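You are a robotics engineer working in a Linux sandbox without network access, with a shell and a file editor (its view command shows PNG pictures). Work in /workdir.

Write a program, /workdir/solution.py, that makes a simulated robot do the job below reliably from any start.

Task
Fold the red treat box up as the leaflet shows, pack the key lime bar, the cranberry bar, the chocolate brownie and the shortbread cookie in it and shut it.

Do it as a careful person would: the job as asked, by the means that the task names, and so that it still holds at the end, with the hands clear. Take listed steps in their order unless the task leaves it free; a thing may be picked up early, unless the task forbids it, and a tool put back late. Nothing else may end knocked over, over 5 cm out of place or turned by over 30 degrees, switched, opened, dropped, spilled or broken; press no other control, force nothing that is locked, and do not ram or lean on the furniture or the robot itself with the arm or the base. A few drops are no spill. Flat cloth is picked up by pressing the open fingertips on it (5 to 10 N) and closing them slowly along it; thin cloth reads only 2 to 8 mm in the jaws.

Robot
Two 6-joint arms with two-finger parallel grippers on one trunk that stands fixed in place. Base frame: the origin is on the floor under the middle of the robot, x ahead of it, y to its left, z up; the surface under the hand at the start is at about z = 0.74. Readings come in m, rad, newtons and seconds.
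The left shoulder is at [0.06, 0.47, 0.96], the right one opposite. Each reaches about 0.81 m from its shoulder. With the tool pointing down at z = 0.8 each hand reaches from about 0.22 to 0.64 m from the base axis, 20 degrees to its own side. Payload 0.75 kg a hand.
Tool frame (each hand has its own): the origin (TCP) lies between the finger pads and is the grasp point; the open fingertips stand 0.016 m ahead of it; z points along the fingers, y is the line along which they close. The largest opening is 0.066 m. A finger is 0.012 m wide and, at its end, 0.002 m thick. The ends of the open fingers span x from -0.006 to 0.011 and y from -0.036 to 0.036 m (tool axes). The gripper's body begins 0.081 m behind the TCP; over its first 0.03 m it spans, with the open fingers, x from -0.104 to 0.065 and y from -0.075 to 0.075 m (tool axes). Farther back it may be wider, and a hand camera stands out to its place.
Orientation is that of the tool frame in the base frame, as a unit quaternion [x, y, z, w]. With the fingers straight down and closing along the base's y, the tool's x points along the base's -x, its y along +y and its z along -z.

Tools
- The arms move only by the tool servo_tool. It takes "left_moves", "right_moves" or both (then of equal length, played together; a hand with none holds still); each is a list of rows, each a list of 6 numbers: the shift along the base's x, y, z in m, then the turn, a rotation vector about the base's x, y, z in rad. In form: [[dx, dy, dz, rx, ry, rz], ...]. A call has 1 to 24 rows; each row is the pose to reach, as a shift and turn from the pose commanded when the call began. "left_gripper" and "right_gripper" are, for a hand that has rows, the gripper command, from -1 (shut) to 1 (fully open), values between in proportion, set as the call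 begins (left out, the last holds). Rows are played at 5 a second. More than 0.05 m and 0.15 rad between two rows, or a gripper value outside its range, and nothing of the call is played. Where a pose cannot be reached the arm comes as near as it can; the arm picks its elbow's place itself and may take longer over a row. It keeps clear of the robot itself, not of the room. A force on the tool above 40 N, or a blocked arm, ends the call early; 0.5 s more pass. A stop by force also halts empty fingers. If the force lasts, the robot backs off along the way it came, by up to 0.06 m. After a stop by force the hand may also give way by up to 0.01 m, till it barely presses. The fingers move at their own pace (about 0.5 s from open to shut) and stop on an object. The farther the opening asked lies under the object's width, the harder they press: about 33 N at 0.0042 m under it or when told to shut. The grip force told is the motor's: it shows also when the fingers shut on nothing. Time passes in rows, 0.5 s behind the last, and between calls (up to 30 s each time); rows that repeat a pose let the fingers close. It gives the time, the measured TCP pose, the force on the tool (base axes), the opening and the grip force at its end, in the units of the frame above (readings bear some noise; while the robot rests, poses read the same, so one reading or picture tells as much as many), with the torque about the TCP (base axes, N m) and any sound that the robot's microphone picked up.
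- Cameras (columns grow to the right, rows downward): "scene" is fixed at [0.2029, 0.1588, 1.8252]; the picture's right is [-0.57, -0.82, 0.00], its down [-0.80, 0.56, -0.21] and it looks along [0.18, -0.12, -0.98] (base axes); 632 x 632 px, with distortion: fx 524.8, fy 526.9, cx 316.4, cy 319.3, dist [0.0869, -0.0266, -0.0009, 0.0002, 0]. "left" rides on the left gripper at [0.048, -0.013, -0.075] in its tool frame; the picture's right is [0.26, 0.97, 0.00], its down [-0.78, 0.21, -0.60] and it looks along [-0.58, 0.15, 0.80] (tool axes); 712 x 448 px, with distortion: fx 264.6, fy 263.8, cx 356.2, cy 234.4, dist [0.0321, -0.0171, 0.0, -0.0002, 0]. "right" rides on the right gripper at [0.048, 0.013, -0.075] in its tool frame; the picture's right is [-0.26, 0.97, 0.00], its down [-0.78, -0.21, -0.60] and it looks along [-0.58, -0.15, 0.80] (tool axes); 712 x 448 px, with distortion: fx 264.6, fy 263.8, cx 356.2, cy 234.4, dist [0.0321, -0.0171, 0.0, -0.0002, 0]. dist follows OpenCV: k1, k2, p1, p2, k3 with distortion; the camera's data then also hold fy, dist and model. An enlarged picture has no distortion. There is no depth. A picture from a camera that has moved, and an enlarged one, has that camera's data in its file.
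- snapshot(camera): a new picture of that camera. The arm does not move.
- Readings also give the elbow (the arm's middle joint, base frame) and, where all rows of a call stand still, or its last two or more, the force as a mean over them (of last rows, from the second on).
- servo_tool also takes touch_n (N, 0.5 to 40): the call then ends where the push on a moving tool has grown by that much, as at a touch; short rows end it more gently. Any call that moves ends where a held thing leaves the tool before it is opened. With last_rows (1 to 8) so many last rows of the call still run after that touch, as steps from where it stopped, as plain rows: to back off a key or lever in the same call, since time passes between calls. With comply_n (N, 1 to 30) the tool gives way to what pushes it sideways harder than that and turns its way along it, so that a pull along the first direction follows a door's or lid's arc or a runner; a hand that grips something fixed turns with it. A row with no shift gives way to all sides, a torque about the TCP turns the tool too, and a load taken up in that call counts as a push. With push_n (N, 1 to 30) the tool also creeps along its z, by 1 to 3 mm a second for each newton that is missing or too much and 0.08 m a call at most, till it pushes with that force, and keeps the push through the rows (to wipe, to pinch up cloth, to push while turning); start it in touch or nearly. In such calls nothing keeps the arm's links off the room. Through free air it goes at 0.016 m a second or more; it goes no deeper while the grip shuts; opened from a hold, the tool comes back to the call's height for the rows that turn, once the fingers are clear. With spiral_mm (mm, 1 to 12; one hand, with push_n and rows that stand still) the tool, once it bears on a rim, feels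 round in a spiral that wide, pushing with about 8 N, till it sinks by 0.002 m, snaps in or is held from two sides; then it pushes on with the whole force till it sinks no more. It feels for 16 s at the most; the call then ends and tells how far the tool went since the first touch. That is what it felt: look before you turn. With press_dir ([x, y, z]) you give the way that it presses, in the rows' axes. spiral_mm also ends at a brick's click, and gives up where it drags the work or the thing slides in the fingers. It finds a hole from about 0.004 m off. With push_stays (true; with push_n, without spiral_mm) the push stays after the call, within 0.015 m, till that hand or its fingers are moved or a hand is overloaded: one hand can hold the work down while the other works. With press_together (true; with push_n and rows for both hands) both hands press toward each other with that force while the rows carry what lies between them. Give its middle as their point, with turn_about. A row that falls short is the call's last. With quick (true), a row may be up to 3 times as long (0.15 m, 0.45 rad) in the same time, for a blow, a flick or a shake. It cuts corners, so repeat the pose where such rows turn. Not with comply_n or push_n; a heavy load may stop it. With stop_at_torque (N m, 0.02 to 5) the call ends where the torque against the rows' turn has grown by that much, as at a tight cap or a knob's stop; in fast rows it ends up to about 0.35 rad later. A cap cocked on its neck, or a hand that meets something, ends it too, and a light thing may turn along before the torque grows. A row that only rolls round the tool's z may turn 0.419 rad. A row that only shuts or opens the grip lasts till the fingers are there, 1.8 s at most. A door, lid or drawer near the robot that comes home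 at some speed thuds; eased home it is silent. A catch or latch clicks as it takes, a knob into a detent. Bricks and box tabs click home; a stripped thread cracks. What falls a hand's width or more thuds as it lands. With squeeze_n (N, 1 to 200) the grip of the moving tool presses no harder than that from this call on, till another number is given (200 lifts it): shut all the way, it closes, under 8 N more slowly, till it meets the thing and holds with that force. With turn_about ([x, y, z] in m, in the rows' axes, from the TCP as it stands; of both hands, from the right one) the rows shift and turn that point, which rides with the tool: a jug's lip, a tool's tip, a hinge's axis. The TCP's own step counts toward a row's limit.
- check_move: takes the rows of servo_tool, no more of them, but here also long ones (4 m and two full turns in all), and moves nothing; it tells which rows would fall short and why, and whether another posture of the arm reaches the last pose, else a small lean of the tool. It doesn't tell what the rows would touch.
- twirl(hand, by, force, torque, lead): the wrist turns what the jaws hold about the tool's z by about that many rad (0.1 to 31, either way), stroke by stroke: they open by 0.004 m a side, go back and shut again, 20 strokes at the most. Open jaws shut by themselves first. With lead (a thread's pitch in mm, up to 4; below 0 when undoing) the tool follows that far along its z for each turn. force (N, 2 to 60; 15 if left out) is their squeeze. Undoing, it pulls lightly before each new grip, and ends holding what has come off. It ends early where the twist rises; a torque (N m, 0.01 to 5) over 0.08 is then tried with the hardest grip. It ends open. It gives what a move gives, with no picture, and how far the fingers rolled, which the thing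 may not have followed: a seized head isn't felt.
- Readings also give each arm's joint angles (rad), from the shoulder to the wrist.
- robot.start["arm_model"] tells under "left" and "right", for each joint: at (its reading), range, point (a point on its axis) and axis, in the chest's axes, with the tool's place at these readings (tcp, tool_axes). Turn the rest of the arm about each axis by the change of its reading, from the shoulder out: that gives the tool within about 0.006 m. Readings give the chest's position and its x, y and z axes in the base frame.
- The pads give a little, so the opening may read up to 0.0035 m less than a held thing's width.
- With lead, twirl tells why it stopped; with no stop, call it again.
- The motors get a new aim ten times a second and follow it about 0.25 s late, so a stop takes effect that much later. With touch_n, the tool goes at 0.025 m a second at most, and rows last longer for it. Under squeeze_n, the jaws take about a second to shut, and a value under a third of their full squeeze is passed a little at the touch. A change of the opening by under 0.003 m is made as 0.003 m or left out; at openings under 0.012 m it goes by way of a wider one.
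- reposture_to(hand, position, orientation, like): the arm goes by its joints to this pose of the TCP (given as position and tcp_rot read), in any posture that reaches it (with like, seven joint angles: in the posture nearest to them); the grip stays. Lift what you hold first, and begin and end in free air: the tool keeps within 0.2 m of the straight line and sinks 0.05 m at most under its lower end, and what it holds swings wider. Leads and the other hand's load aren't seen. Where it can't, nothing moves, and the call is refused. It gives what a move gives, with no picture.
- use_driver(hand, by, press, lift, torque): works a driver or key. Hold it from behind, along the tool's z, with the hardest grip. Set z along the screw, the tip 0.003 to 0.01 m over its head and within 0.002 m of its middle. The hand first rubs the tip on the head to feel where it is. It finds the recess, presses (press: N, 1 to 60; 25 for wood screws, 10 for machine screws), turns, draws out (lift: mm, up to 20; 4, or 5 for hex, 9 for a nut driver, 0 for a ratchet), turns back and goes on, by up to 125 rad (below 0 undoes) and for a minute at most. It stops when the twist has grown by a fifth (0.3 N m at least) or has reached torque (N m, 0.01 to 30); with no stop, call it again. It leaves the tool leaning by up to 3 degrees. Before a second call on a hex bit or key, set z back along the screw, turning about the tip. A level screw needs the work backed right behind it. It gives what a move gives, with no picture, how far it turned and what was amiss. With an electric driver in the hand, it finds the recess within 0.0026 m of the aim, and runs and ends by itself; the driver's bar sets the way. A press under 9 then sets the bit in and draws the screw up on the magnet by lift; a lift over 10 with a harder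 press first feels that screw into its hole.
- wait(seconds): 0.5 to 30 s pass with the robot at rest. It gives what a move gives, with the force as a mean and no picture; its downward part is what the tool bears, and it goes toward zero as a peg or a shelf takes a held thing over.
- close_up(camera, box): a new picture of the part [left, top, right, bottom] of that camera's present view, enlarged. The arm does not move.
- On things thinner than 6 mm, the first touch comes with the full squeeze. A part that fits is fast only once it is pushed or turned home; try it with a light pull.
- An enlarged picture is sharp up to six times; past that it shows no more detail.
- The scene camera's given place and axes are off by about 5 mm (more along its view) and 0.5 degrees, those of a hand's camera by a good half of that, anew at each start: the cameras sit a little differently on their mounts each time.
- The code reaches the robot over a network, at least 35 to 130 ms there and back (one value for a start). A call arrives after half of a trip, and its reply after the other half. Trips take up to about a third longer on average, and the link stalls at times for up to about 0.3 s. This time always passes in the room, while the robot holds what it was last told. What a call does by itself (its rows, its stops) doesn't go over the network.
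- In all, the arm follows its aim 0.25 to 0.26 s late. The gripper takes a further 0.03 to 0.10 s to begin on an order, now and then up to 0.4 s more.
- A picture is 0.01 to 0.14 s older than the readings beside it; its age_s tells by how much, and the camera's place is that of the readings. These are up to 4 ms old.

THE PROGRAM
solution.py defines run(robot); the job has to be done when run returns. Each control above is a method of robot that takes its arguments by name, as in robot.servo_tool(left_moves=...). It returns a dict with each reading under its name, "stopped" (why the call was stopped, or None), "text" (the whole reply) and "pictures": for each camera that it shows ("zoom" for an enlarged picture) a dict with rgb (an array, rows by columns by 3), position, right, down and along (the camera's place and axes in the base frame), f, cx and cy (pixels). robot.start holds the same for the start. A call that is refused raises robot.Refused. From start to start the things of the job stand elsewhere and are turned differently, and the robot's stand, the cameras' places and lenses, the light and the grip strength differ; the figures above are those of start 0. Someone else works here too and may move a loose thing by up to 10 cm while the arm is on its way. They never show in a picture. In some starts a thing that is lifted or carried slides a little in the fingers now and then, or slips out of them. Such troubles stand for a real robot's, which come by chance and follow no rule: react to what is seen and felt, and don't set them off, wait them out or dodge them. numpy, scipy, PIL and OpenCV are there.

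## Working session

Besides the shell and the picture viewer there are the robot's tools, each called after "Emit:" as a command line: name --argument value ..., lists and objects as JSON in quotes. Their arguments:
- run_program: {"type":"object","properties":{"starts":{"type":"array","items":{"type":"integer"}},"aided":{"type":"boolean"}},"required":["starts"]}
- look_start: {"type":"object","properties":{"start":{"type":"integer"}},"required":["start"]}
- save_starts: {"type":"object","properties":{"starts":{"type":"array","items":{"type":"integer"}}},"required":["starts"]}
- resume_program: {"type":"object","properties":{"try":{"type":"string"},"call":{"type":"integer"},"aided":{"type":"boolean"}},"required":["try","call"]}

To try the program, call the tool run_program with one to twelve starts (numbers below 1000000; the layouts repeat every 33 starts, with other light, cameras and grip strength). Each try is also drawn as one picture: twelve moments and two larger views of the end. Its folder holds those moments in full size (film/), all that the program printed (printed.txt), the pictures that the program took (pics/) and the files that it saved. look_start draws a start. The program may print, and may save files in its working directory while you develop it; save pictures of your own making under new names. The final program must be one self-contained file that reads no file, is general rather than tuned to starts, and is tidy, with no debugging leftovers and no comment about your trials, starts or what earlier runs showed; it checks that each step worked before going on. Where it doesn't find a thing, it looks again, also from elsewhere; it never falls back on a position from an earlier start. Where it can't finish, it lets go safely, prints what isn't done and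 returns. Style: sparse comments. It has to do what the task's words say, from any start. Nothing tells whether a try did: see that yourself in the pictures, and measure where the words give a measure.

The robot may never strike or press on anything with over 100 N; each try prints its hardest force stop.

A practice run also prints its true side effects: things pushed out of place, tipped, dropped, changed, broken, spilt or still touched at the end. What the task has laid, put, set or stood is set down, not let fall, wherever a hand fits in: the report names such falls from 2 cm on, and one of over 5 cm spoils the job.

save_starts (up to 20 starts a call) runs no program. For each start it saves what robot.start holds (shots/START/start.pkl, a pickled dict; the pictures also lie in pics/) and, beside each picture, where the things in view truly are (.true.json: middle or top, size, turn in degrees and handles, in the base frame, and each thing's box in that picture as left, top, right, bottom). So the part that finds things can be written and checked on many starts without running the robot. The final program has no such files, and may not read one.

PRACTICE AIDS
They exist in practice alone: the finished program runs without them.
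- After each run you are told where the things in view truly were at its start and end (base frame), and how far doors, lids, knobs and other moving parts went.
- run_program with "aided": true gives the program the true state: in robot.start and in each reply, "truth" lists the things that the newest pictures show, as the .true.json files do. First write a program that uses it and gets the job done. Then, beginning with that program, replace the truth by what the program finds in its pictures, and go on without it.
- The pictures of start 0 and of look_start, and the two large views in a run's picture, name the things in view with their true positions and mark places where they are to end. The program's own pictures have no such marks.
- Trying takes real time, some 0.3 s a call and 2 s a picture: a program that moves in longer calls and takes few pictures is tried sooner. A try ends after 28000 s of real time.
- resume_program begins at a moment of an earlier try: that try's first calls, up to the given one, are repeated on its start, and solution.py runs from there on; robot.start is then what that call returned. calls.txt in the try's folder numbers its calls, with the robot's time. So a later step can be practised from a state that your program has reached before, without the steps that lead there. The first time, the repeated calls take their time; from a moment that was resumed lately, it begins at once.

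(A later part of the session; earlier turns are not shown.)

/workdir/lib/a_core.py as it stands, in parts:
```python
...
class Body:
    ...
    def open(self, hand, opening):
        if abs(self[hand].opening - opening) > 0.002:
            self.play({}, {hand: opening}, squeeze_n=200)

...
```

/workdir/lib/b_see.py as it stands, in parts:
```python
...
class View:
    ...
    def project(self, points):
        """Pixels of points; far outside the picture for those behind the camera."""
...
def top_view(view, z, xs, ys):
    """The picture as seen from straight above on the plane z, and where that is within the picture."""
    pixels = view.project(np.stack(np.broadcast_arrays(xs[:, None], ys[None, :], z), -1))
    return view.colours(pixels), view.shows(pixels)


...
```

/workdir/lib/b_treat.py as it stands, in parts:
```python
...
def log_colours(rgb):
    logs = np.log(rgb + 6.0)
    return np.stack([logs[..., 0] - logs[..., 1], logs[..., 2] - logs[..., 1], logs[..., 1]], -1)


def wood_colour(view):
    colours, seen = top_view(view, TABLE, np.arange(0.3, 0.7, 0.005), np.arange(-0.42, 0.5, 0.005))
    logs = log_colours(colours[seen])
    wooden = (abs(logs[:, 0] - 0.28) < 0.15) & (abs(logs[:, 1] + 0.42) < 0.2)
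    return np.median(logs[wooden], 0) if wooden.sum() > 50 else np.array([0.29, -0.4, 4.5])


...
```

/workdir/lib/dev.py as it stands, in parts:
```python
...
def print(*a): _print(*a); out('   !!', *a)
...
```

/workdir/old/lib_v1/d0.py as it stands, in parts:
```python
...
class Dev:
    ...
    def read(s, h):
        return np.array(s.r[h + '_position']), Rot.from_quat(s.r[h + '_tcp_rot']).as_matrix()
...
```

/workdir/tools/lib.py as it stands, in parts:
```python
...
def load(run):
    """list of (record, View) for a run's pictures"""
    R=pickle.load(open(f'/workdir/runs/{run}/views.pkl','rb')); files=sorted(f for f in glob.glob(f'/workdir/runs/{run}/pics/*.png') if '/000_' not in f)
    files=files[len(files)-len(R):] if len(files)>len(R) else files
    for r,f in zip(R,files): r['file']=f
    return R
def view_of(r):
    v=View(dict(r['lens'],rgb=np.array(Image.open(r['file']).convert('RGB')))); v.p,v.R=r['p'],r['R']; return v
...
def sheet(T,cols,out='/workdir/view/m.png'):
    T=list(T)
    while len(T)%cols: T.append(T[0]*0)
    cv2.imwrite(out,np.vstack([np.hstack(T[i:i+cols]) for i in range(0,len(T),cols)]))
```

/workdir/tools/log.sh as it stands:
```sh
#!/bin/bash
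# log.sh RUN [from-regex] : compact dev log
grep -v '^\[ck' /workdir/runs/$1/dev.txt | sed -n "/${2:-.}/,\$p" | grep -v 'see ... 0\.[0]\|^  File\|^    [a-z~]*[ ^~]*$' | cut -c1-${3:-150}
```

```bash
cd /workdir && cat tools/lib.py; for s in 7 10; do echo == $s; tools/log.sh 056_start$s "STAND THE FRONT" 190 | head -60; done
```

```text
import sys,pickle,numpy as np,cv2,glob,json,os
from PIL import Image
G={}; exec(compile(''.join(open(f'/workdir/lib/{n}.py').read() for n in ('a_core','b_see','b_treat','c_bench','d_fold','e_pack','f_job')),'solution.py','exec'),G); globals().update({k:v for k,v in G.items() if not k.startswith('__')})
np.set_printoptions(precision=4,suppress=True,linewidth=200)
TRUE = {'near side':'right side','far side':'left side','near front ear':'right front ear','far front ear':'left front ear','near back ear':'right back ear','far back ear':'left back ear','front':'front wall','top':'wall top','inner':'inner wall','back':'back wall','lid':'lid','flap':'lid flap','near wing':'right lid wing','far wing':'left lid wing'}
def load(run):
    """list of (record, View) for a run's pictures"""
    R=pickle.load(open(f'/workdir/runs/{run}/views.pkl','rb')); files=sorted(f for f in glob.glob(f'/workdir/runs/{run}/pics/*.png') if '/000_' not in f)
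    files=files[len(files)-len(R):] if len(files)>len(R) else files
    for r,f in zip(R,files): r['file']=f
    return R
def view_of(r):
    v=View(dict(r['lens'],rgb=np.array(Image.open(r['file']).convert('RGB')))); v.p,v.R=r['p'],r['R']; return v
def box_of(r): return Box(*r['box'][1:])
def true_angles(*rs):
    return {n:r['truth']['red treat box '+t]['now'] for r in rs for n,t in TRUE.items() if 'red treat box '+t in r['truth']}
def draw(v,box=None,k=1,col=(0,255,255),crop=None):
    im=cv2.resize(v.picture['rgb'][...,::-1],None,fx=k,fy=k,interpolation=cv2.INTER_CUBIC).copy()
    if box is not None:
        for s in box.slabs():
            px=v.project(s[:len(s)//2])
            if abs(px).max()<2000: cv2.polylines(im,[np.round(((px+0.5)*k-0.5)*16).astype(np.int32)],True,col,1,cv2.LINE_AA,4)
    if crop is not None:
        px=v.project(crop); c=px.mean(0); w=max(np.ptp(px,axis=0))/2+6; im=cv2.resize(cv2.getRectSubPix(im,(int(2*w*k),int(2*w*k)),tuple(map(float,c*k))),(380,380),interpolation=cv2.INTER_AREA)
    return im
def sheet(T,cols,out='/workdir/view/m.png'):
    T=list(T)
    while len(T)%cols: T.append(T[0]*0)
    cv2.imwrite(out,np.vstack([np.hstack(T[i:i+cols]) for i in range(0,len(T),cols)]))
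== 7
c269 t478 STAND THE FRONT WALL UP
c269 t478 PRISE UP THE INNER
    prise inner True 48/12/23 47/12/22 47/12/27 47/14/29 43/14/29 43/13/29 38/13/10
   c285 t511 box(-10,-1,4.7) mm0.029 [83,86] fs=83 nfe=81 ffe=82 inner=9 err(-0,-2,-0.3)
   c291 square_si l w44.5 g1.9 [ 86. -15.  39.] [ 41. -15.  38.] e [-3.  0.  0.] F [ 4. -3.  3.] ns=92.0 fs=83.4 box(-0,-3,-0.3)
   c293 square_si l w44.3 g1.9 [ 85. -15.  38.] [ 41. -15.  38.] e [-3.  0.  0.] F [ 5. -4.  4.] ns=92.0 fs=83.4 box(-1,-4,-0.3)
   c295 square_si l w43.5 g0.1 [108. -14.  81.] [ 65. -14.  81.] e [0. 1. 3.] F [ 0. -1. -4.] ns=91.4 fs=83.4 box(-2,-3,-0.3)
   c298 square_si l w44.6 g3.2 [-43. -14.  38.] [-87. -14.  38.] e [ 1.  1. -0.] F [-15.   8.  -6.] ns=91.4 fs=92.0 box(-1,-4,-0.3)
   c300 square_si l w44.5 g2.2 [-43. -15.  38.] [-87. -15.  38.] e [ 1.  0. -0.] F [-13.   6.  -5.] ns=91.4 fs=92.0 box(-1,-4,-0.3)
   c302 square_si l w43.5 g0.0 [-66. -15.  79.] [-110.  -16.   79.] e [-2. -1.  1.] F [ 0.  1. -5.] ns=91.4 fs=91.5 box(-1,-4,-0.3)
   c306 raise_fro l w65.9 g0.9 [  -2. -122.   33.] [  -2. -179.    0.] e [-2. -2. -1.] F [ 6. -7.  4.] front=-0.0 top=-0.2 inner=11.1 ns=91.4 fs=91.5 box(-1,-4,-0.3)
   c308 raise_fro l w65.8 g0.3 [ -0. -25. 122.] [ -0. -82.  89.] e [-0.  1.  2.] F [ 6. -8.  2.] front=78.8 top=8.3 inner=21.5 ns=85.4 fs=85.9 box(-1,-4,-0.3)
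   c310 raise_fro l w64.8 g0.1 [ 3.  3. 98.] [  2. -53.  65.] e [2. 7. 1.] F [ 2. -2.  8.] front=88.5 top=32.6 inner=39.2 ns=85.4 fs=85.9 box(-1,-4,-0.3)
   c312 raise_fro l w64.0 g0.0 [ 3. -0. 67.] [  2. -56.  36.] e [ 3. -1. -7.] F [-4. 10.  6.] front=84.2 top=62.9 inner=69.5 ns=88.3 fs=88.3 box(-1,-4,-0.3)
   c314 raise_fro l w63.7 g0.0 [ 3. -1. 66.] [  2. -57.  35.] e [ 3. -2. -8.] F [-2.  8.  7.] front=84.1 top=63.0 inner=71.1 ns=88.8 fs=88.8 box(-1,-5,-0.3)
   c316 raise_fro l w65.6 g0.0 [  0. -60. 100.] [   0. -116.   67.] e [ 0. -1.  0.] F [-8.  5. -3.] front=45.3 top=32.8 inner=39.7 ns=88.8 fs=88.8 box(-1,-5,0.7)
   c318 raise_fro l w65.6 g0.0 [ -1. -61. 140.] [  -2. -118.  108.] e [-2. -1.  1.] F [ 0.  1. -5.] front=45.3 top=32.8 inner=39.7 ns=88.8 fs=88.8 box(-1,-5,0.7)
   c325 t563 box(-11,-3,5.0) mm0.031 [94,92] fs=89 nfe=86 ffe=86 front=45 top=33 inner=40 err(-1,-2,-0.6)
    gauge front 42
c325 t563 LOCK THE FRONT WALL'S TABS
   c330 roll_fron l w65.9 g0.6 [  0. -51.  19.] [   0. -117.   14.] e [ 0. -7. -5.] F [-1.  3.  5.] front=86.7 top=69.4 inner=74.8 ns=88.3 fs=88.3 box(-1,-3,0.4)
   c332 roll_fron l w38.7 g1.2 [  1. -46.  21.] [  1. -85.  18.] e [ 1. -2. -3.] F [ 4. -5.  4.] front=85.4 top=60.7 inner=77.4 ns=88.5 fs=88.5 box(-1,-3,0.4)
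   c334 roll_fron l w33.3 g1.1 [  0. -51.  16.] [  0. -84.  14.] e [ 0. -1. -2.] F [-3.  2.  5.] front=86.7 top=64.5 inner=82.2 ns=88.5 fs=88.5 box(-1,-3,0.4)
   c336 roll_fron l w27.2 g0.5 [ -0. -57.  12.] [ -0. -85.   9.] e [-0. -1. -3.] F [-2.  2.  4.] front=87.8 top=68.0 inner=89.0 ns=88.6 fs=88.6 box(-1,-3,0.4)
   c338 roll_fron l w9.0 g25.1 [  0. -74.  10.] [  1. -83.   9.] e [ 1. -0. -4.] F [-11.  11.  -9.] front=89.9 top=71.0 inner=109.1 ns=88.4 fs=88.4 box(0,-3,0.4)
   c340 roll_fron l w9.0 g25.4 [  1. -74.  10.] [  1. -83.   9.] e [ 1. -0. -4.] F [-9. 11. -9.] front=89.9 top=70.9 inner=109.2 ns=88.4 fs=88.4 box(0,-4,0.4)
   c367 t625 box(-12,-6,5.2) mm0.075 [93,92] fs=88 nfe=86 ffe=86 front=52 top=42 inner=70 err(0,-2,0.2)
c367 t625 SLIDE THE BOX INTO PLACE
   c380 t643 box(-4,-3,2.0) mm0.078 [94,94] fs=90 nfe=88 ffe=88 front=51 top=40 inner=70 err(1,-1,0.3)
   c385 roll_fron l w65.6 g0.1 [  2. -55.  15.] [   2. -120.   10.] e [  2. -11.  -9.] F [-1.  2.  4.] front=51.0 top=40.0 inner=70.2 ns=90.3 fs=90.3 box(0,-2,0.3)
   c387 roll_fron l w40.5 g6.1 [  2. -50.  20.] [  2. -91.  17.] e [ 2. -7. -4.] F [ 9. -9.  6.] front=73.8 top=23.7 inner=65.6 ns=90.1 fs=90.1 box(0,-2,0.3)
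   c389 roll_fron l w38.1 g24.6 [  2. -54.  19.] [  1. -92.  17.] e [ 2. -6.  1.] F [ 1. -2. 17.] front=72.3 top=7.4 inner=83.6 ns=90.1 fs=90.1 box(0,-2,0.3)
   c391 roll_fron l w38.2 g24.4 [  2. -57.  17.] [  2. -95.  15.] e [ 2. -6.  3.] F [ 2. -4. 19.] front=67.5 top=11.7 inner=84.7 ns=90.0 fs=90.1 box(0,-2,0.3)
   c393 roll_fron l w38.1 g24.0 [  1. -60.  17.] [  1. -98.  13.] e [ 1. -1.  2.] F [-6.  6. -2.] front=63.5 top=14.6 inner=85.3 ns=90.0 fs=90.1 box(0,-2,0.3)
   c395 roll_fron l w38.1 g23.6 [  1. -60.  17.] [  1. -98.  14.] e [ 1. -1.  2.] F [-4.  3. -4.] front=63.5 top=14.6 inner=85.3 ns=90.0 fs=90.1 box(0,-2,0.3)
   c422 t704 box(-5,-3,2.0) mm0.060 [92,92] fs=88 nfe=86 ffe=86 front=52 top=26 inner=70 err(0,-3,0.4)
   c427 roll_fron l w65.9 g0.6 [ -0. -68.  11.] [   0. -133.    8.] e [ -0. -24. -11.] F [ 3. -5.  6.] front=5.8 top=43.0 inner=70.1 ns=87.8 fs=88.0 box(-1,-2,-0.6)
   c429 roll_fron l w41.8 g9.1 [-13. -85.  11.] [ -11. -127.   10.] e [-12. -43. -13.] F [ 12. -26.   6.] front=5.4 top=62.9 inner=70.1 ns=87.8 fs=88.0 box(-7,2,-2.6)
   c431 roll_fron l w35.0 g8.7 [-13. -91.   6.] [ -12. -126.    6.] e [-13. -42. -11.] F [  5. -20.   8.] front=-0.1 top=70.4 inner=68.5 ns=87.8 fs=88.0 box(-8,3,-2.6)
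   c433 roll_fron l w28.3 g10.3 [-14. -98.   6.] [ -13. -126.    5.] e [-13. -42.  -8.] F [ -4. -15.  15.] front=-0.3 top=68.9 inner=58.4 ns=87.8 fs=88.0 box(-8,3,-2.6)
   c435 roll_fron l w3.5 g25.6 [ -16. -122.    5.] [ -15. -126.    5.] e [-15. -45.  -9.] F [ -9. -13.  -2.] front=-0.1 top=61.1 inner=31.5 ns=87.8 fs=88.0 box(-10,5,-3.6)
   c437 roll_fron l w3.4 g25.1 [ -15. -122.    5.] [ -15. -125.    5.] e [-15. -45.  -8.] F [ -7. -13.  -2.] front=0.3 top=60.6 inner=31.5 ns=87.8 fs=88.0 box(-11,5,-3.6)
   c464 t767 box(-18,6,-0.7) mm0.055 [92,91] ns=88 nfe=81 ffe=82 front=16 top=47 inner=44 err(0,-2,0.1)
c464 t767 SLIDE THE BOX INTO PLACE
   c477 t784 box(-4,-1,-0.5) mm0.057 [91,92] ns=88 nfe=81 ffe=82 front=12 top=47 inner=44 err(1,-2,-0.2)
   c482 roll_fron l w65.9 g0.0 [ -1. -52.  20.] [  -1. -118.   15.] e [-1. -8. -4.] F [-1.  2.  8.] front=-0.1 top=65.8 inner=83.3 ns=87.8 fs=87.9 box(1,-2,-0.2)
   c484 roll_fron l w39.2 g0.6 [ -4. -52.  21.] [ -3. -91.  18.] e [-3. -8. -3.] F [ 6. -9.  4.] front=13.0 top=82.1 inner=86.1 ns=87.7 fs=87.9 box(1,-2,-0.2)
   c486 roll_fron l w33.1 g0.2 [ -2. -53.  18.] [ -2. -86.  15.] e [-2. -3. -1.] F [-3.  2.  5.] front=13.2 top=81.5 inner=91.4 ns=87.6 fs=87.9 box(1,-2,-0.2)
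   c488 roll_fron l w25.9 g0.1 [ -1. -58.  13.] [ -1. -84.  11.] e [-1. -1. -1.] F [-4.  3.  4.] front=11.2 top=81.6 inner=96.4 ns=87.6 fs=87.9 box(1,-2,-0.2)
   c490 roll_fron l w0.0 g19.4 [  0. -78.  13.] [  0. -78.  13.] e [ 0.  1. -0.] F [-9.  7. -5.] front=12.9 top=46.9 inner=45.4 ns=87.5 fs=87.8 box(1,-2,-0.2)
   c492 roll_fron l w0.0 g19.4 [  0. -78.  13.] [  0. -78.  13.] e [ 0.  1. -0.] F [-8.  6. -4.] front=12.9 top=46.9 inner=45.4 ns=87.5 fs=87.8 box(1,-2,-0.2)
   c519 t845 box(-4,-0,-0.6) mm0.052 [90,93] ns=88 nfe=81 ffe=82 front=13 top=41 inner=39 err(1,-2,-0.1)
   !! STOPPED fold_front could not lock the front wall's tabs
== 10
c187 t327 STAND THE FRONT WALL UP
c187 t327 PRISE UP THE INNER
    prise inner True 47/10/20 47/10/20 47/10/28 47/13/27 44/12/28 44/12/27 37/12/11
   c203 t360 box(-3,3,4.1) mm0.025 [83,83] fs=80 nfe=83 ffe=82 inner=10 err(0,-0,0.3)
   c209 square_si l w44.2 g1.5 [ 86. -15.  39.] [ 42. -15.  39.] e [-2.  0.  1.] F [ 6. -5.  5.] ns=92.0 fs=80.5 box(-1,-1,0.3)
   c211 square_si l w44.4 g1.4 [ 86. -15.  39.] [ 41. -15.  39.] e [-2.  0.  1.] F [ 7. -5.  5.] ns=92.0 fs=80.5 box(-1,-1,0.3)
   c213 square_si l w43.9 g0.0 [109. -14.  79.] [ 65. -14.  79.] e [1. 1. 1.] F [ 0. -0. -5.] ns=90.3 fs=80.5 box(-1,-1,0.3)
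   c216 square_si l w44.8 g3.0 [-42. -14.  36.] [-87. -14.  36.] e [ 2.  1. -2.] F [-14.   8.  -8.] ns=90.3 fs=92.0 box(-1,-1,0.3)
   c218 square_si l w44.5 g1.7 [-42. -14.  36.] [-86. -14.  36.] e [ 2.  1. -2.] F [-10.   6.  -6.] ns=90.3 fs=92.0 box(0,-1,0.3)
   c220 square_si l w43.9 g0.1 [-65. -16.  78.] [-109.  -16.   78.] e [-1. -1.  0.] F [-0.  1. -5.] ns=90.3 fs=90.1 box(0,-1,0.3)
   c224 raise_fro l w66.0 g0.6 [  -1. -120.   33.] [  -1. -178.    1.] e [-1. -1. -0.] F [ 6. -6.  3.] front=0.0 top=-0.6 inner=11.6 ns=90.3 fs=90.1 box(0,-1,0.3)
   c226 raise_fro l w66.0 g0.3 [ -2. -24. 122.] [ -2. -81.  89.] e [-2.  2.  2.] F [ 5. -7.  2.] front=76.8 top=8.5 inner=23.3 ns=86.4 fs=85.3 box(0,-1,0.3)
   c228 raise_fro l w65.2 g0.0 [ 3.  4. 99.] [  2. -52.  66.] e [3. 8. 2.] F [ 2. -4.  7.] front=88.8 top=19.7 inner=49.3 ns=86.4 fs=85.3 box(0,-1,0.3)
   c230 raise_fro l w64.6 g0.1 [ 3. -1. 69.] [  3. -57.  37.] e [ 3. -1. -5.] F [-3.  5. 13.] front=86.6 top=17.8 inner=113.8 ns=86.6 fs=86.6 box(0,-1,0.3)
   c232 raise_fro l w64.3 g0.0 [ 3. -1. 69.] [  3. -57.  37.] e [ 3. -2. -5.] F [-3.  6. 13.] front=86.4 top=17.8 inner=114.0 ns=86.8 fs=86.8 box(0,-1,0.3)
   c234 raise_fro l w65.9 g0.1 [ -1. -59. 100.] [  -1. -116.   66.] e [-1. -1.  0.] F [-8.  5. -3.] front=46.7 top=6.9 inner=66.2 ns=86.8 fs=86.8 box(0,-1,0.3)
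   c236 raise_fro l w65.9 g0.0 [ -4. -61. 140.] [  -4. -119.  107.] e [-3. -2.  1.] F [-1. -0. -5.] front=46.7 top=6.9 inner=66.2 ns=86.8 fs=86.8 box(0,-1,0.3)
   c243 t412 box(-4,1,4.3) mm0.030 [90,90] nfe=84 ffe=84 front=47 top=7 inner=66 err(1,1,0.1)
    gauge front 45
c243 t412 LOCK THE FRONT WALL'S TABS
   c248 roll_fron l w66.0 g0.1 [  2. -50.  18.] [   1. -116.   13.] e [ 1. -6. -5.] F [-1.  2.  6.] front=90.3 top=14.7 inner=128.0 ns=86.3 fs=86.3 box(0,-0,0.1)
   c250 roll_fron l w39.4 g1.5 [  2. -45.  22.] [  2. -84.  19.] e [ 2. -1. -3.] F [ 6. -6.  3.] front=86.6 top=12.2 inner=117.3 ns=86.6 fs=86.6 box(1,-1,0.1)
   c252 roll_fron l w35.5 g13.9 [  2. -47.  18.] [  2. -83.  15.] e [ 2.  1. -1.] F [-1.  4.  5.] front=88.1 top=8.7 inner=126.1 ns=87.2 fs=87.2 box(1,-1,0.1)
   c254 roll_fron l w26.2 g2.7 [  1. -56.  15.] [  1. -82.  12.] e [1. 1. 0.] F [-1.  1.  8.] front=90.5 top=18.6 inner=132.3 ns=88.1 fs=88.1 box(1,-1,0.1)
   c256 roll_fron l w10.1 g32.9 [  1. -72.  13.] [  1. -82.  12.] e [ 1.  2. -1.] F [-6.  8. -4.] front=90.7 top=50.3 inner=125.4 ns=88.8 fs=88.8 box(1,-1,0.1)
   c258 roll_fron l w8.5 g33.3 [  1. -73.  13.] [  1. -82.  12.] e [ 1.  1. -1.] F [-7.  8. -7.] front=90.6 top=57.4 inner=121.9 ns=88.9 fs=88.9 box(1,-1,0.1)
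   c285 t474 box(-4,-2,4.1) mm0.076 [94,92] fs=90 nfe=87 ffe=87 front=52 top=35 inner=75 err(1,-1,0.3)
c285 t474 SLIDE THE BOX INTO PLACE
   c298 t493 box(-3,-3,3.6) mm0.075 [94,92] fs=90 nfe=87 ffe=87 front=50 top=35 inner=75 err(1,0,-0.1)
   c303 roll_fron l w66.0 g0.7 [  1. -66.  11.] [   2. -132.    8.] e [  1. -23. -12.] F [ 3. -5.  6.] front=6.3 top=42.1 inner=74.9 ns=89.9 fs=89.6 box(-0,0,-0.1)
   c305 roll_fron l w41.9 g10.1 [-13. -82.  13.] [ -11. -124.   12.] e [-12. -40. -10.] F [ 11. -27.   8.] front=8.9 top=62.5 inner=74.9 ns=89.8 fs=89.6 box(-7,5,-3.1)
   c307 roll_fron l w38.0 g20.1 [-13. -86.   8.] [ -12. -124.    7.] e [-12. -38. -10.] F [  2. -16.   8.] front=3.2 top=68.9 inner=74.3 ns=89.8 fs=89.5 box(-7,5,-3.1)
   c309 roll_fron l w35.8 g25.6 [-13. -88.   5.] [ -12. -124.    4.] e [-12. -36.  -8.] F [ -0. -14.  13.] front=-0.2 top=68.9 inner=68.7 ns=89.8 fs=89.5 box(-7,5,-3.1)
   c311 roll_fron l w3.1 g32.4 [ -18. -119.    6.] [ -18. -122.    5.] e [-18. -42.  -8.] F [-11.  -9.  -3.] front=1.8 top=58.2 inner=32.0 ns=89.8 fs=89.5 box(-12,9,-3.1)
   c313 roll_fron l w3.1 g33.2 [ -18. -119.    6.] [ -17. -122.    6.] e [-17. -42.  -7.] F [ -8. -10.  -2.] front=2.2 top=57.9 inner=31.8 ns=89.8 fs=89.5 box(-12,9,-3.1)
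   c340 t556 box(-16,7,1.3) mm0.051 [94,92] nfe=83 ffe=82 front=13 top=47 inner=48 err(-0,1,0.1)
c340 t556 SLIDE THE BOX INTO PLACE
   c353 t574 box(-4,0,0.4) mm0.052 [93,94] nfe=83 ffe=82 front=13 top=47 inner=49 err(2,0,0.1)
   c358 roll_fron l w65.8 g0.1 [  1. -52.  19.] [   1. -117.   14.] e [ 1. -8. -5.] F [-1.  1.  8.] front=-0.1 top=62.0 inner=87.2 ns=89.8 fs=89.5 box(2,0,0.1)
   c360 roll_fron l w38.9 g1.2 [ -1. -50.  20.] [ -1. -88.  18.] e [-1. -5. -4.] F [ 4. -7.  5.] front=13.1 top=76.1 inner=90.9 ns=89.4 fs=89.1 box(2,0,0.1)
   c362 roll_fron l w32.9 g0.0 [ -1. -53.  16.] [ -1. -86.  13.] e [-1. -3. -3.] F [-1.  0.  4.] front=12.0 top=76.0 inner=97.1 ns=89.4 fs=89.1 box(2,0,0.1)
   c364 roll_fron l w25.8 g0.0 [ -0. -58.  12.] [ -0. -83.  10.] e [-0. -0. -2.] F [-1.  2.  4.] front=12.2 top=76.5 inner=100.8 ns=89.3 fs=89.1 box(2,0,0.1)
   c366 roll_fron l w0.0 g25.8 [ -0. -78.  13.] [ -0. -78.  13.] e [-0.  0. -1.] F [-7.  7. -6.] front=13.3 top=47.0 inner=48.7 ns=89.0 fs=88.8 box(2,0,0.1)
   c368 roll_fron l w0.0 g26.0 [ -0. -78.  13.] [ -0. -78.  13.] e [-0.  0. -1.] F [-6.  5. -4.] front=13.3 top=47.0 inner=48.7 ns=89.0 fs=88.8 box(2,0,0.1)
   c395 t636 box(-4,-1,0.4) mm0.051 [91,93] nfe=83 ffe=82 front=13 top=41 inner=41 err(2,1,0.0)
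   c400 roll_fron l w63.8 g0.1 [  3. -28.  32.] [  2. -92.  25.] e [ 2. 17.  8.] F [-3. 15. 12.] front=-0.2 top=41.0 inner=111.5 ns=89.0 fs=88.8 box(1,1,0.0)
   c402 roll_fron l w39.0 g0.3 [ -0. -49.  20.] [ -0. -87.  18.] e [-0. -4. -4.] F [ 6. -8.  3.] front=13.4 top=70.9 inner=96.4 ns=88.8 fs=88.4 box(1,1,0.0)
   c404 roll_fron l w32.9 g0.1 [ -0. -52.  15.] [ -0. -85.  12.] e [-0. -2. -3.] F [-2.  3.  5.] front=10.0 top=72.7 inner=100.7 ns=88.7 fs=88.4 box(1,1,0.0)
   c406 roll_fron l w25.7 g0.1 [  1. -57.  11.] [  1. -83.   9.] e [ 1.  0. -3.] F [-1.  2.  4.] front=10.9 top=73.6 inner=104.6 ns=88.6 fs=88.3 box(1,1,0.0)
   c408 roll_fron l w0.0 g25.7 [  1. -79.  13.] [  1. -79.  13.] e [ 1. -0. -0.] F [-8.  7. -6.] front=12.7 top=47.0 inner=50.6 ns=88.6 fs=88.0 box(1,1,0.0)
   c410 roll_fron l w0.0 g25.1 [  1. -79.  13.] [  1. -79.  13.] e [ 1. -1. -0.] F [-5.  6. -4.] front=12.7 top=47.0 inner=50.6 ns=88.6 fs=88.0 box(1,1,0.0)
   c437 t697 box(-4,-1,0.4) mm0.052 [91,93] fs=88 nfe=83 ffe=82 front=13 top=41 inner=42 err(1,-0,0.0)
   !! STOPPED fold_front could not lock the front wall's tabs
```

```bash
cd /workdir && for s in 1 4 5; do echo == $s; tools/log.sh 056_start$s "FOLD THE EARS" 400 | sed -n '1,/PRISE UP THE FAR WING/p' | grep -v 'square_si\|seam\|gauge' | sed 's/\[[^]]*\] \[[^]]*\] e/e/; s/box(\([^)]*\))$//' | cut -c1-140; done
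```

```text
== 1
c143 t224 FOLD THE EARS IN
   c165 t274 box(-10,-9,1.9) mm0.021 [87,87] fs=85 nfe=86 ffe=81 err(1,0,-0.3)
c165 t274 FOLD THE EARS IN
   c187 t325 box(-10,-8,1.9) mm0.017 [82,81] fs=79 nfe=86 ffe=81 err(1,0,-0.2)
c187 t325 STAND THE FRONT WALL UP
c187 t325 PRISE UP THE INNER
    prise inner True 50/10/26 49/10/23 49/10/28 49/14/29 44/13/28 44/13/27 41/13/9
   c203 t358 box(-19,-2,4.9) mm0.016 [82,87] fs=85 nfe=85 ffe=81 inner=9 err(1,0,-0.3)
   c224 raise_fro l w66.0 g0.0 e [-1. -3. -2.] F [ 8. -9.  7.] front=0.1 top=-0.8 inner=10.2 ns=89.2 fs=91.9 
   c226 raise_fro l w66.0 g0.1 e [0. 0. 2.] F [ 6. -8.  1.] front=78.7 top=7.9 inner=21.1 ns=87.7 fs=85.9 
   c228 raise_fro l w65.2 g0.1 e [3. 8. 1.] F [ 2. -2.  8.] front=89.8 top=32.2 inner=37.2 ns=87.7 fs=85.9 
   c230 raise_fro l w64.6 g0.1 e [ 3. -0. -6.] F [-4.  9.  8.] front=84.0 top=76.4 inner=52.6 ns=89.5 fs=89.5 
   c232 raise_fro l w64.2 g0.1 e [ 3. -1. -8.] F [-5.  9.  8.] front=84.7 top=74.8 inner=58.6 ns=89.5 fs=89.5 
   c234 raise_fro l w66.0 g0.0 e [-1.  0.  0.] F [-9.  6. -3.] front=45.1 top=40.9 inner=31.6 ns=89.1 fs=89.5 
   c236 raise_fro l w66.0 g0.1 e [-0. -1.  1.] F [ 0.  1. -4.] front=45.1 top=40.9 inner=31.6 ns=89.1 fs=89.5 
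   c243 t411 box(-18,-5,5.2) mm0.019 [93,92] fs=90 nfe=86 ffe=86 front=45 top=41 inner=32 err(1,1,0.5)
c243 t411 LOCK THE FRONT WALL'S TABS
   c248 roll_fron l w66.0 g0.1 e [ 1. -6. -5.] F [-1.  4.  5.] front=89.0 top=87.5 inner=54.4 ns=89.0 fs=89.0 
   c250 roll_fron l w39.2 g0.1 e [ 2. -1. -4.] F [ 6. -8.  3.] front=86.1 top=80.0 inner=56.0 ns=89.2 fs=89.5 
   c252 roll_fron l w31.2 g1.2 e [ 2. -1. -2.] F [-1.  2.  6.] front=89.2 top=86.1 inner=60.1 ns=89.2 fs=89.5 
   c254 roll_fron l w27.2 g1.1 e [ 1. -1. -1.] F [-2.  3.  5.] front=88.5 top=91.5 inner=62.9 ns=89.3 fs=89.5 
   c256 roll_fron l w13.0 g28.0 e [ 1.  2. -1.] F [-8.  9. -5.] front=89.2 top=72.2 inner=100.5 ns=89.5 fs=89.6 
   c258 roll_fron l w10.4 g28.2 e [ 1.  1. -1.] F [-6.  7. -6.] front=89.7 top=70.1 inner=106.9 ns=89.5 fs=89.6 
   c261 t434 click, click 
   c272 t448 box(-21,-4,4.9) mm0.019 [92,93] fs=89 nfe=90 ffe=90 front=90 top=81 inner=98 err(2,-1,0.7)
c272 t448 PRISE UP THE FAR WING
== 4
c222 t359 FOLD THE EARS IN
   c246 t416 box(-4,2,6.2) mm0.026 [89,86] fs=83 nfe=83 ffe=84 err(-4,-1,-0.4)
c246 t416 FOLD THE EARS IN
   c268 t467 box(-4,3,6.1) mm0.023 [82,82] fs=80 nfe=83 ffe=83 err(-4,-1,-0.4)
c268 t467 STAND THE FRONT WALL UP
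c268 t467 PRISE UP THE INNER
    prise inner True 48/10/24 48/10/25 48/10/28 48/12/28 44/14/29 44/14/28 38/14/12
   c284 t501 box(-6,9,6.2) mm0.023 [82,83] fs=81 nfe=83 ffe=83 inner=10 err(-3,-1,-0.4)
   c305 raise_fro l w65.9 g0.1 e [-0. -1. -0.] F [ 5. -6.  3.] front=-0.0 top=0.1 inner=12.6 ns=91.9 fs=89.9 
   c307 raise_fro l w65.9 g0.0 e [-0.  1.  2.] F [ 7. -8.  1.] front=78.5 top=7.7 inner=22.8 ns=86.9 fs=86.6 
   c309 raise_fro l w65.2 g0.2 e [2. 7. 2.] F [ 3. -3.  9.] front=90.0 top=30.2 inner=39.8 ns=86.8 fs=86.6 
   c311 raise_fro l w64.8 g0.1 e [ 2. -1. -6.] F [-3.  7. 10.] front=85.2 top=78.6 inner=54.3 ns=89.4 fs=89.4 
   c313 raise_fro l w64.4 g0.0 e [ 2. -1. -7.] F [-4.  7. 10.] front=85.3 top=79.5 inner=53.5 ns=89.5 fs=89.4 
   c315 raise_fro l w65.9 g0.1 e [ 0. -0.  1.] F [-7.  7. -3.] front=45.9 top=44.8 inner=28.9 ns=89.4 fs=89.3 
   c317 raise_fro l w65.9 g0.0 e [-2. -1.  0.] F [ 0. -1. -5.] front=45.9 top=44.8 inner=28.9 ns=89.4 fs=89.3 
   c324 t554 box(-8,7,6.1) mm0.027 [91,92] nfe=86 ffe=86 front=46 top=45 inner=29 err(-2,-0,-0.3)
c324 t554 LOCK THE FRONT WALL'S TABS
   c329 roll_fron l w65.9 g0.2 e [ 1. -6. -5.] F [-1.  3.  5.] front=87.8 top=89.6 inner=53.3 ns=89.4 fs=89.4 
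   c331 roll_fron l w39.2 g0.6 e [ 1. -1. -3.] F [ 6. -7.  3.] front=86.8 top=86.2 inner=50.1 ns=89.7 fs=89.7 
   c333 roll_fron l w34.2 g0.8 e [ 1. -1. -3.] F [0. 1. 4.] front=88.1 top=91.9 inner=54.1 ns=89.7 fs=89.6 
   c335 roll_fron l w24.5 g2.0 e [ 1. -1. -2.] F [-1.  2.  6.] front=88.7 top=95.7 inner=61.9 ns=89.9 fs=89.9 
   c337 roll_fron l w10.4 g27.1 e [ 1.  1. -1.] F [-9. 11. -6.] front=89.7 top=69.9 inner=107.6 ns=90.0 fs=90.0 
   c339 roll_fron l w9.0 g29.4 e [ 1.  0. -1.] F [-7.  9. -7.] front=89.9 top=70.6 inner=109.5 ns=90.0 fs=89.9 
   c342 t577 click, click 
   c353 t592 box(-9,8,5.7) mm0.024 [92,94] fs=90 nfe=90 ffe=90 front=90 top=80 inner=99 err(-4,-2,0.0)
c353 t592 PRISE UP THE FAR WING
== 5
c172 t283 FOLD THE EARS IN
   c194 t334 box(-7,-4,4.7) mm0.030 [86,89] nfe=86 ffe=84 err(1,-0,0.6)
c194 t334 FOLD THE EARS IN
   !! fold the ears in: the right hand cannot reach [ 0.536 -0.012  0.754]
   c206 t352 box(-7,-3,4.7) mm0.029 [86,89] nfe=86 ffe=84 err(-0,-1,0.6)
c206 t352 SLIDE THE BOX INTO PLACE
   c219 t370 box(-4,0,2.5) mm0.027 [86,89] nfe=86 ffe=84 err(1,-0,-0.2)
   c242 t422 box(-4,1,2.5) mm0.026 [83,83] nfe=86 ffe=84 err(0,-0,-0.2)
c242 t422 STAND THE FRONT WALL UP
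c242 t422 PRISE UP THE INNER
    prise inner True 50/10/25 50/10/24 49/10/28 49/13/29 48/14/30 48/14/28 39/13/13
   c258 t455 box(-5,8,2.6) mm0.026 [83,84] nfe=86 ffe=84 inner=8 err(0,-0,-0.3)
   c279 raise_fro l w66.0 g0.0 e [-2. -3. -1.] F [ 7. -7.  3.] front=0.7 top=1.0 inner=11.1 ns=89.2 fs=91.9 
   c281 raise_fro l w66.0 g0.0 e [2. 2. 1.] F [ 7. -8.  1.] front=82.5 top=7.4 inner=18.0 ns=88.1 fs=88.1 
   c283 raise_fro l w65.5 g0.2 e [3. 8. 0.] F [ 3. -4.  7.] front=90.0 top=43.0 inner=28.4 ns=88.1 fs=88.1 
   c285 raise_fro l w65.0 g0.0 e [ 3. -2. -7.] F [-3.  6.  9.] front=85.8 top=82.9 inner=49.2 ns=89.7 fs=89.7 
   c287 raise_fro l w64.6 g0.1 e [ 3. -2. -8.] F [-4.  6.  9.] front=86.0 top=84.2 inner=48.0 ns=89.7 fs=89.7 
   c289 raise_fro l w66.0 g0.1 e [-1. -0.  2.] F [-8.  6. -4.] front=47.2 top=46.7 inner=25.6 ns=89.2 fs=89.7 
   c291 raise_fro l w66.0 g0.0 e [-1. -0.  2.] F [ 1. -0. -4.] front=47.2 top=46.7 inner=25.6 ns=89.2 fs=89.7 
   c298 t509 box(-5,5,3.2) mm0.032 [94,93] nfe=86 ffe=87 front=47 top=47 inner=26 err(0,-0,0.1)
c298 t509 LOCK THE FRONT WALL'S TABS
   c303 roll_fron l w66.0 g0.1 e [ 1. -4. -5.] F [-1.  4.  5.] front=87.6 top=89.3 inner=49.9 ns=89.0 fs=89.5 
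   c305 roll_fron l w39.6 g2.2 e [ 2. -3. -4.] F [ 4. -4.  3.] front=87.5 top=84.9 inner=50.9 ns=89.4 fs=89.5 
   c307 roll_fron l w33.8 g0.2 e [-0. -3. -3.] F [1. 2. 4.] front=88.1 top=91.4 inner=53.9 ns=89.5 fs=89.5 
   c309 roll_fron l w26.4 g2.0 e [-0. -2. -2.] F [-1.  3.  5.] front=88.6 top=96.1 inner=58.2 ns=89.9 fs=89.9 
   c311 roll_fron l w9.6 g27.8 e [-0. -1. -1.] F [-9.  9. -6.] front=89.8 top=69.6 inner=108.8 ns=89.9 fs=89.9 
   c313 roll_fron l w8.9 g24.8 e [-0. -1. -1.] F [-7.  6. -7.] front=89.9 top=70.6 inner=109.5 ns=89.8 fs=89.9 
   c316 t533 click, click 
   c327 t547 box(-7,4,3.0) mm0.025 [95,92] nfe=90 ffe=90 front=90 top=80 inner=99 err(-0,0,0.3)
c327 t547 PRISE UP THE FAR WING
```

```bash
cd /workdir && grep -h "grip w\|PACK THE\|MOVE THE" runs/05[56]_start*/dev.txt | sed 's/c[0-9]* //; s/t[0-9]* //' | paste -sd' ' | fold -w 220 | head -20; echo; tools/log.sh 056_start16 "MOVE THE SHO" 150 | head -40; tools/log.sh 056_start1 "PACK THE KEY" 150 | grep -v 'swing\|tuck' | head -70
```

```text
MOVE THE SHORTBREAD COOKIE ASIDE     grip w49.4 g4.4 MOVE THE KEY LIME BAR ASIDE     grip w39.1 g4.9 MOVE THE SHORTBREAD COOKIE ASIDE     grip w49.5 g3.8 MOVE THE SHORTBREAD COOKIE ASIDE     grip w49.5 g3.8 PACK THE KEY 
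LIME BAR     grip w39.2 g4.6 PACK THE CRANBERRY BAR     grip w39.2 g3.6 PACK THE CHOCOLATE BROWNIE     grip w41.8 g3.3 PACK THE SHORTBREAD COOKIE     grip w49.4 g4.5     grip w49.2 g3.7 MOVE THE SHORTBREAD COOKIE ASIDE M
OVE THE KEY LIME BAR ASIDE     grip w39.2 g3.9 PACK THE KEY LIME BAR     grip w39.2 g4.2 PACK THE CRANBERRY BAR     grip w39.2 g4.3 PACK THE CHOCOLATE BROWNIE     grip w41.4 g3.7 PACK THE SHORTBREAD COOKIE     grip w49.0
 g3.6 MOVE THE KEY LIME BAR ASIDE     grip w39.1 g4.8 PACK THE KEY LIME BAR     grip w39.6 g2.2 PACK THE CRANBERRY BAR     grip w40.8 g5.9     grip w39.4 g4.8 PACK THE CHOCOLATE BROWNIE     grip w42.7 g3.8 PACK THE SHORT
BREAD COOKIE     grip w49.4 g4.3 MOVE THE SHORTBREAD COOKIE ASIDE     grip w49.4 g2.9

c66 t72 MOVE THE SHORTBREAD COOKIE ASIDE
    plan right sho [ 0.593 -0.222] -> [ 0.57 -0.28] ((30, 0, 0), -10)
    c68 see sho 0.44 [ 0.6   -0.217]  err[2. 5.] 0
    c70 see sho 0.39 [ 0.602 -0.216]  err[4. 6.] 0
   !! move the shortbread cookie aside: the right hand cannot reach [ 0.602 -0.216  0.75 ]
    plan right sho [ 0.602 -0.216] -> [ 0.57 -0.28] ((270, 0, 0), 110)
    c74 see sho 0.34 [ 0.6   -0.215]  err[2. 7.] 0
    c76 see sho 0.10 [ 0.6   -0.215]  err[2. 7.] 0
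   !! move the shortbread cookie aside: the shortbread cookie is no longer there
    c85 see sho 0.43 [ 0.594 -0.222]  err[-4. -0.] 0
    plan right sho [ 0.594 -0.222] -> [ 0.57 -0.28] ((30, 0, 0), -10)
    c88 see sho 0.48 [ 0.599 -0.217]  err[1. 5.] 0
    c90 see sho 0.39 [ 0.602 -0.216]  err[4. 6.] 0
   !! move the shortbread cookie aside: the right hand cannot reach [ 0.602 -0.216  0.75 ]
    plan right sho [ 0.602 -0.216] -> [ 0.57 -0.28] ((270, 0, 0), 110)
    c94 see sho 0.34 [ 0.6   -0.215]  err[2. 7.] 0
    c96 see sho 0.10 [ 0.6   -0.215]  err[2. 7.] 0
   !! move the shortbread cookie aside: the shortbread cookie is no longer there
    c105 see sho 0.42 [ 0.593 -0.221]  err[-5.  1.] 0
    plan right sho [ 0.593 -0.221] -> [ 0.57 -0.28] ((30, 0, 0), -10)
    c108 see sho 0.47 [ 0.6   -0.217]  err[2. 5.] 0
    c110 see sho 0.39 [ 0.602 -0.216]  err[4. 6.] 0
   !! move the shortbread cookie aside: the right hand cannot reach [ 0.602 -0.216  0.75 ]
   !! STOPPED get_ready could not move the shortbread cookie aside
c432 t734 PACK THE KEY LIME BAR
    plan left key [0.758 0.313] -> [0.457 0.118] None
    plan left key [0.758 0.313] -> [0.58 0.31] None
   c441 t750 box(-6,-4,3.7) mm0.044 [94,92] ns=90 fs=90 front=89 top=93 inner=86 flap=69 nw=87 fw=97 err(0,-0,-0.1)
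    c443 see key 0.63 [0.642 0.335]  err[-1.  0.] 0
    plan left key [0.642 0.335] -> [0.457 0.119] ((0, 22, 0), -149)
    c446 see key 0.73 [0.643 0.336]  err[0. 1.] 0
    c448 see key 0.76 [0.645 0.339]  err[2. 4.] 0
    c450 grip w39.2 g4.6
   c458 t782 box(-6,-3,3.6) mm0.065 [94,93] ns=90 fs=90 front=89 top=93 inner=86 flap=69 nw=87 fw=97 err(-0,-1,0.0)
c458 t782 PACK THE CRANBERRY BAR
    plan left cra [0.41  0.388] -> [0.381 0.114] ((180, 0, 0), -38)
    c460 see cra 0.66 [0.414 0.39 ]  err[0. 0.] 1
    c462 see cra 0.67 [0.415 0.39 ]  err[1. 0.] 1
    c464 grip w39.2 g3.6
   c471 t804 box(-5,-3,3.6) mm0.066 [94,92] ns=90 fs=90 front=89 top=93 inner=86 flap=69 nw=87 fw=97 err(0,-1,0.1)
c471 t804 PACK THE CHOCOLATE BROWNIE
    plan left cho [0.58  0.405] -> [0.456 0.054] ((270, 0, 0), -2)
    c473 see cho 0.64 [0.582 0.405]  err[ 0. -1.] 2
    c475 see cho 0.64 [0.583 0.405]  err[ 1. -1.] 5
    c477 grip w41.8 g3.3
   c485 t828 box(-5,-3,3.5) mm0.085 [94,92] ns=90 fs=90 front=89 top=93 inner=86 flap=69 nw=87 fw=97 err(1,-1,0.1)
c485 t828 PACK THE SHORTBREAD COOKIE
    plan right sho [ 0.548 -0.315] -> [0.39  0.047] ((90, 15, 0), 4)
    c487 see sho 0.59 [ 0.548 -0.313]  err[2. 2.] 0
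    c489 see sho 0.26 [ 0.55  -0.312]  err[4. 3.] 0
    c491 grip w49.4 g4.5
   c492 t841  stopped in row 12 (right hand): the held thing left the tool; the commanded pose is now the measured one
   !! pack the shortbread cookie: stopped in row 12 (right hand): the held thing left the tool; the commanded pose is now the measured one
   c498 t845 box(-6,-3,3.6) mm0.084 [94,92] ns=90 fs=90 front=89 top=93 inner=86 flap=69 nw=87 fw=97 err(1,-1,-0.0)
    c505 see sho 0.46 [ 0.519 -0.25 ]  err[1. 0.] 0
    plan right sho [ 0.519 -0.25 ] -> [0.39  0.047] ((90, 15, 0), 4)
    c508 see sho 0.61 [ 0.521 -0.249]  err[3. 1.] 0
    c510 see sho 0.23 [ 0.522 -0.248]  err[4. 2.] 0
    c512 grip w49.2 g3.7
   c521 t882 box(-3,-3,3.2) mm0.102 [94,92] fs=90 front=89 top=93 inner=86 flap=69 nw=87 fw=97 err(0,-0,0.5)
    c523 see key 0.69 [0.452 0.122]  err[-1.  2.] 0
    c523 see cra 0.28 [0.373 0.111]  err[-4.  1.] 0
    c523 see cho 0.74 [0.452 0.057]  err[1. 3.] 0
    c523 see sho 0.28 [0.381 0.046]  err[-4.  2.] 0
c524 t886 SHUT THE LID
   c567 t936 box(-1,-5,4.4) mm0.088 [95,95] fs=90 front=89 top=93 inner=86 lid=93 flap=87 nw=88 fw=97 err(2,-1,0.2)
    gauge lid 93
```

```bash
cd /workdir && cat > /tmp/ck.py <<'E'
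exec(open('/workdir/tools/lib.py').read())
T=[]
for run in sorted(glob.glob('runs/05[3-6]_start*')):
    run=run.split('/')[1]
    try: R=load(run)
    except Exception as e: continue
    for r in R:
        t=r['truth'].get('shortbread cookie')
        if t and r['who']=='move_treat':
            p=np.array(t['centre'])+r['off']
            if np.linalg.norm(p-r['p'])<0.2:
                v=view_of(r); xs=p[0]+np.arange(-60,60)*0.001; ys=p[1]+np.arange(-60,60)*0.001
                c,seen=top_view(v,0.758,xs,ys); w=wood_colour(v); L=log_colours(c)-w
                rr=np.hypot(*np.meshgrid(np.arange(-60,60),np.arange(-60,60)))
                print(run,r['n'],f"h{r['p'][2]-0.74:.3f}",w.round(2),np.median(L[(rr>13)&(rr<20)],0).round(2),np.median(L[(rr<6)],0).round(2),np.median(L[(rr>34)&(rr<42)],0).round(2))
                a=v.picture['rgb'][...,::-1]; px=v.project(p+[0,0,0.009]); a=cv2.getRectSubPix(a,(240,240),tuple(map(float,px)))
                T.append(a)
print(len(T)); sheet(T[:24],6)
E
python3 /tmp/ck.py
```

```text
055_start13 64 h0.173 [ 0.28 -0.39  4.82] [-0.12  0.02  0.35] [ 0.29 -0.81 -0.03] [ 0.03 -0.02 -0.1 ]
055_start13 66 h0.118 [ 0.26 -0.37  4.94] [-0.11 -0.01  0.25] [ 0.3  -0.75 -0.18] [ 0.04 -0.04 -0.16]
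055_start3 63 h0.175 [ 0.27 -0.38  4.66] [-0.14  0.01  0.4 ] [ 0.18 -0.48  0.08] [ 0.01 -0.01 -0.06]
055_start3 65 h0.118 [ 0.26 -0.36  4.64] [-0.12 -0.    0.31] [ 0.18 -0.32 -0.02] [ 0.02 -0.01 -0.1 ]
055_start6 65 h0.170 [ 0.23 -0.34  4.61] [-0.13 -0.01  0.35] [ 0.3  -0.73 -0.02] [ 0.01 -0.03 -0.05]
055_start6 67 h0.113 [ 0.23 -0.34  4.48] [-0.11 -0.01  0.29] [ 0.31 -0.66 -0.08] [ 0.01 -0.02 -0.04]
056_start1 487 h0.158 [ 0.32 -0.38  4.64] [-0.12 -0.06  0.39] [ 0.29 -0.81  0.06] [ 0.03 -0.09  0.02]
056_start1 489 h0.101 [ 0.3  -0.34  4.67] [-0.09 -0.1   0.19] [ 0.31 -0.62 -0.12] [ 0.05 -0.13 -0.07]
056_start1 508 h0.159 [ 0.33 -0.4   4.6 ] [-0.13 -0.04  0.39] [ 0.29 -0.8   0.05] [ 0.03 -0.07  0.  ]
056_start1 510 h0.101 [ 0.3  -0.35  4.63] [-0.08 -0.09  0.17] [ 0.31 -0.63 -0.14] [ 0.05 -0.12 -0.09]
056_start16 68 h0.177 [ 0.3  -0.38  4.67] [-0.13  0.01  0.29] [ 0.25 -0.57 -0.06] [ 0.02 -0.03 -0.09]
056_start16 70 h0.120 [ 0.29 -0.38  4.57] [-0.12  0.01  0.27] [ 0.27 -0.59 -0.09] [ 0.02 -0.02 -0.08]
056_start16 74 h0.177 [ 0.28 -0.32  4.71] [-0.12 -0.04  0.22] [ 0.12 -0.3   0.02] [ 0.02 -0.03 -0.11]
056_start16 76 h0.119 [ 0.28 -0.31  4.75] [-0.09 -0.04  0.04] [ 0.03 -0.12 -0.06] [ 0.01 -0.01 -0.14]
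056_start16 88 h0.177 [ 0.3  -0.38  4.63] [-0.13  0.01  0.3 ] [ 0.26 -0.63 -0.05] [ 0.02 -0.03 -0.09]
056_start16 90 h0.121 [ 0.29 -0.38  4.59] [-0.12  0.01  0.26] [ 0.28 -0.61 -0.09] [ 0.02 -0.02 -0.09]
056_start16 94 h0.178 [ 0.28 -0.32  4.7 ] [-0.12 -0.04  0.22] [ 0.15 -0.34 -0.  ] [ 0.02 -0.03 -0.11]
056_start16 96 h0.120 [ 0.28 -0.31  4.73] [-0.1  -0.04  0.04] [ 0.04 -0.11 -0.04] [ 0.01 -0.01 -0.13]
056_start16 108 h0.177 [ 0.3  -0.38  4.57] [-0.13  0.01  0.3 ] [ 0.27 -0.62 -0.05] [ 0.02 -0.03 -0.09]
056_start16 110 h0.120 [ 0.29 -0.37  4.64] [-0.12  0.01  0.26] [ 0.28 -0.61 -0.08] [ 0.02 -0.02 -0.09]
056_start4 555 h0.166 [ 0.25 -0.33  4.37] [-0.14 -0.01  0.48] [ 0.29 -0.74  0.11] [ 0.02 -0.02 -0.01]
056_start4 557 h0.109 [ 0.24 -0.31  4.38] [-0.12 -0.02  0.34] [ 0.29 -0.66 -0.04] [ 0.02 -0.04 -0.08]
056_start5 519 h0.164 [ 0.27 -0.4   4.57] [-0.13 -0.02  0.42] [ 0.25 -0.69  0.08] [ 0.02 -0.04 -0.03]
056_start5 521 h0.106 [ 0.25 -0.35  4.59] [-0.11 -0.07  0.29] [ 0.28 -0.68 -0.04] [ 0.03 -0.07 -0.09]
056_start7 64 h0.176 [ 0.25 -0.4   4.58] [-0.13  0.01  0.39] [ 0.29 -0.83  0.02] [ 0.01 -0.01 -0.05]
056_start7 66 h0.118 [ 0.24 -0.38  4.56] [-0.12 -0.    0.29] [ 0.31 -0.8  -0.11] [ 0.02 -0.01 -0.13]
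26
```

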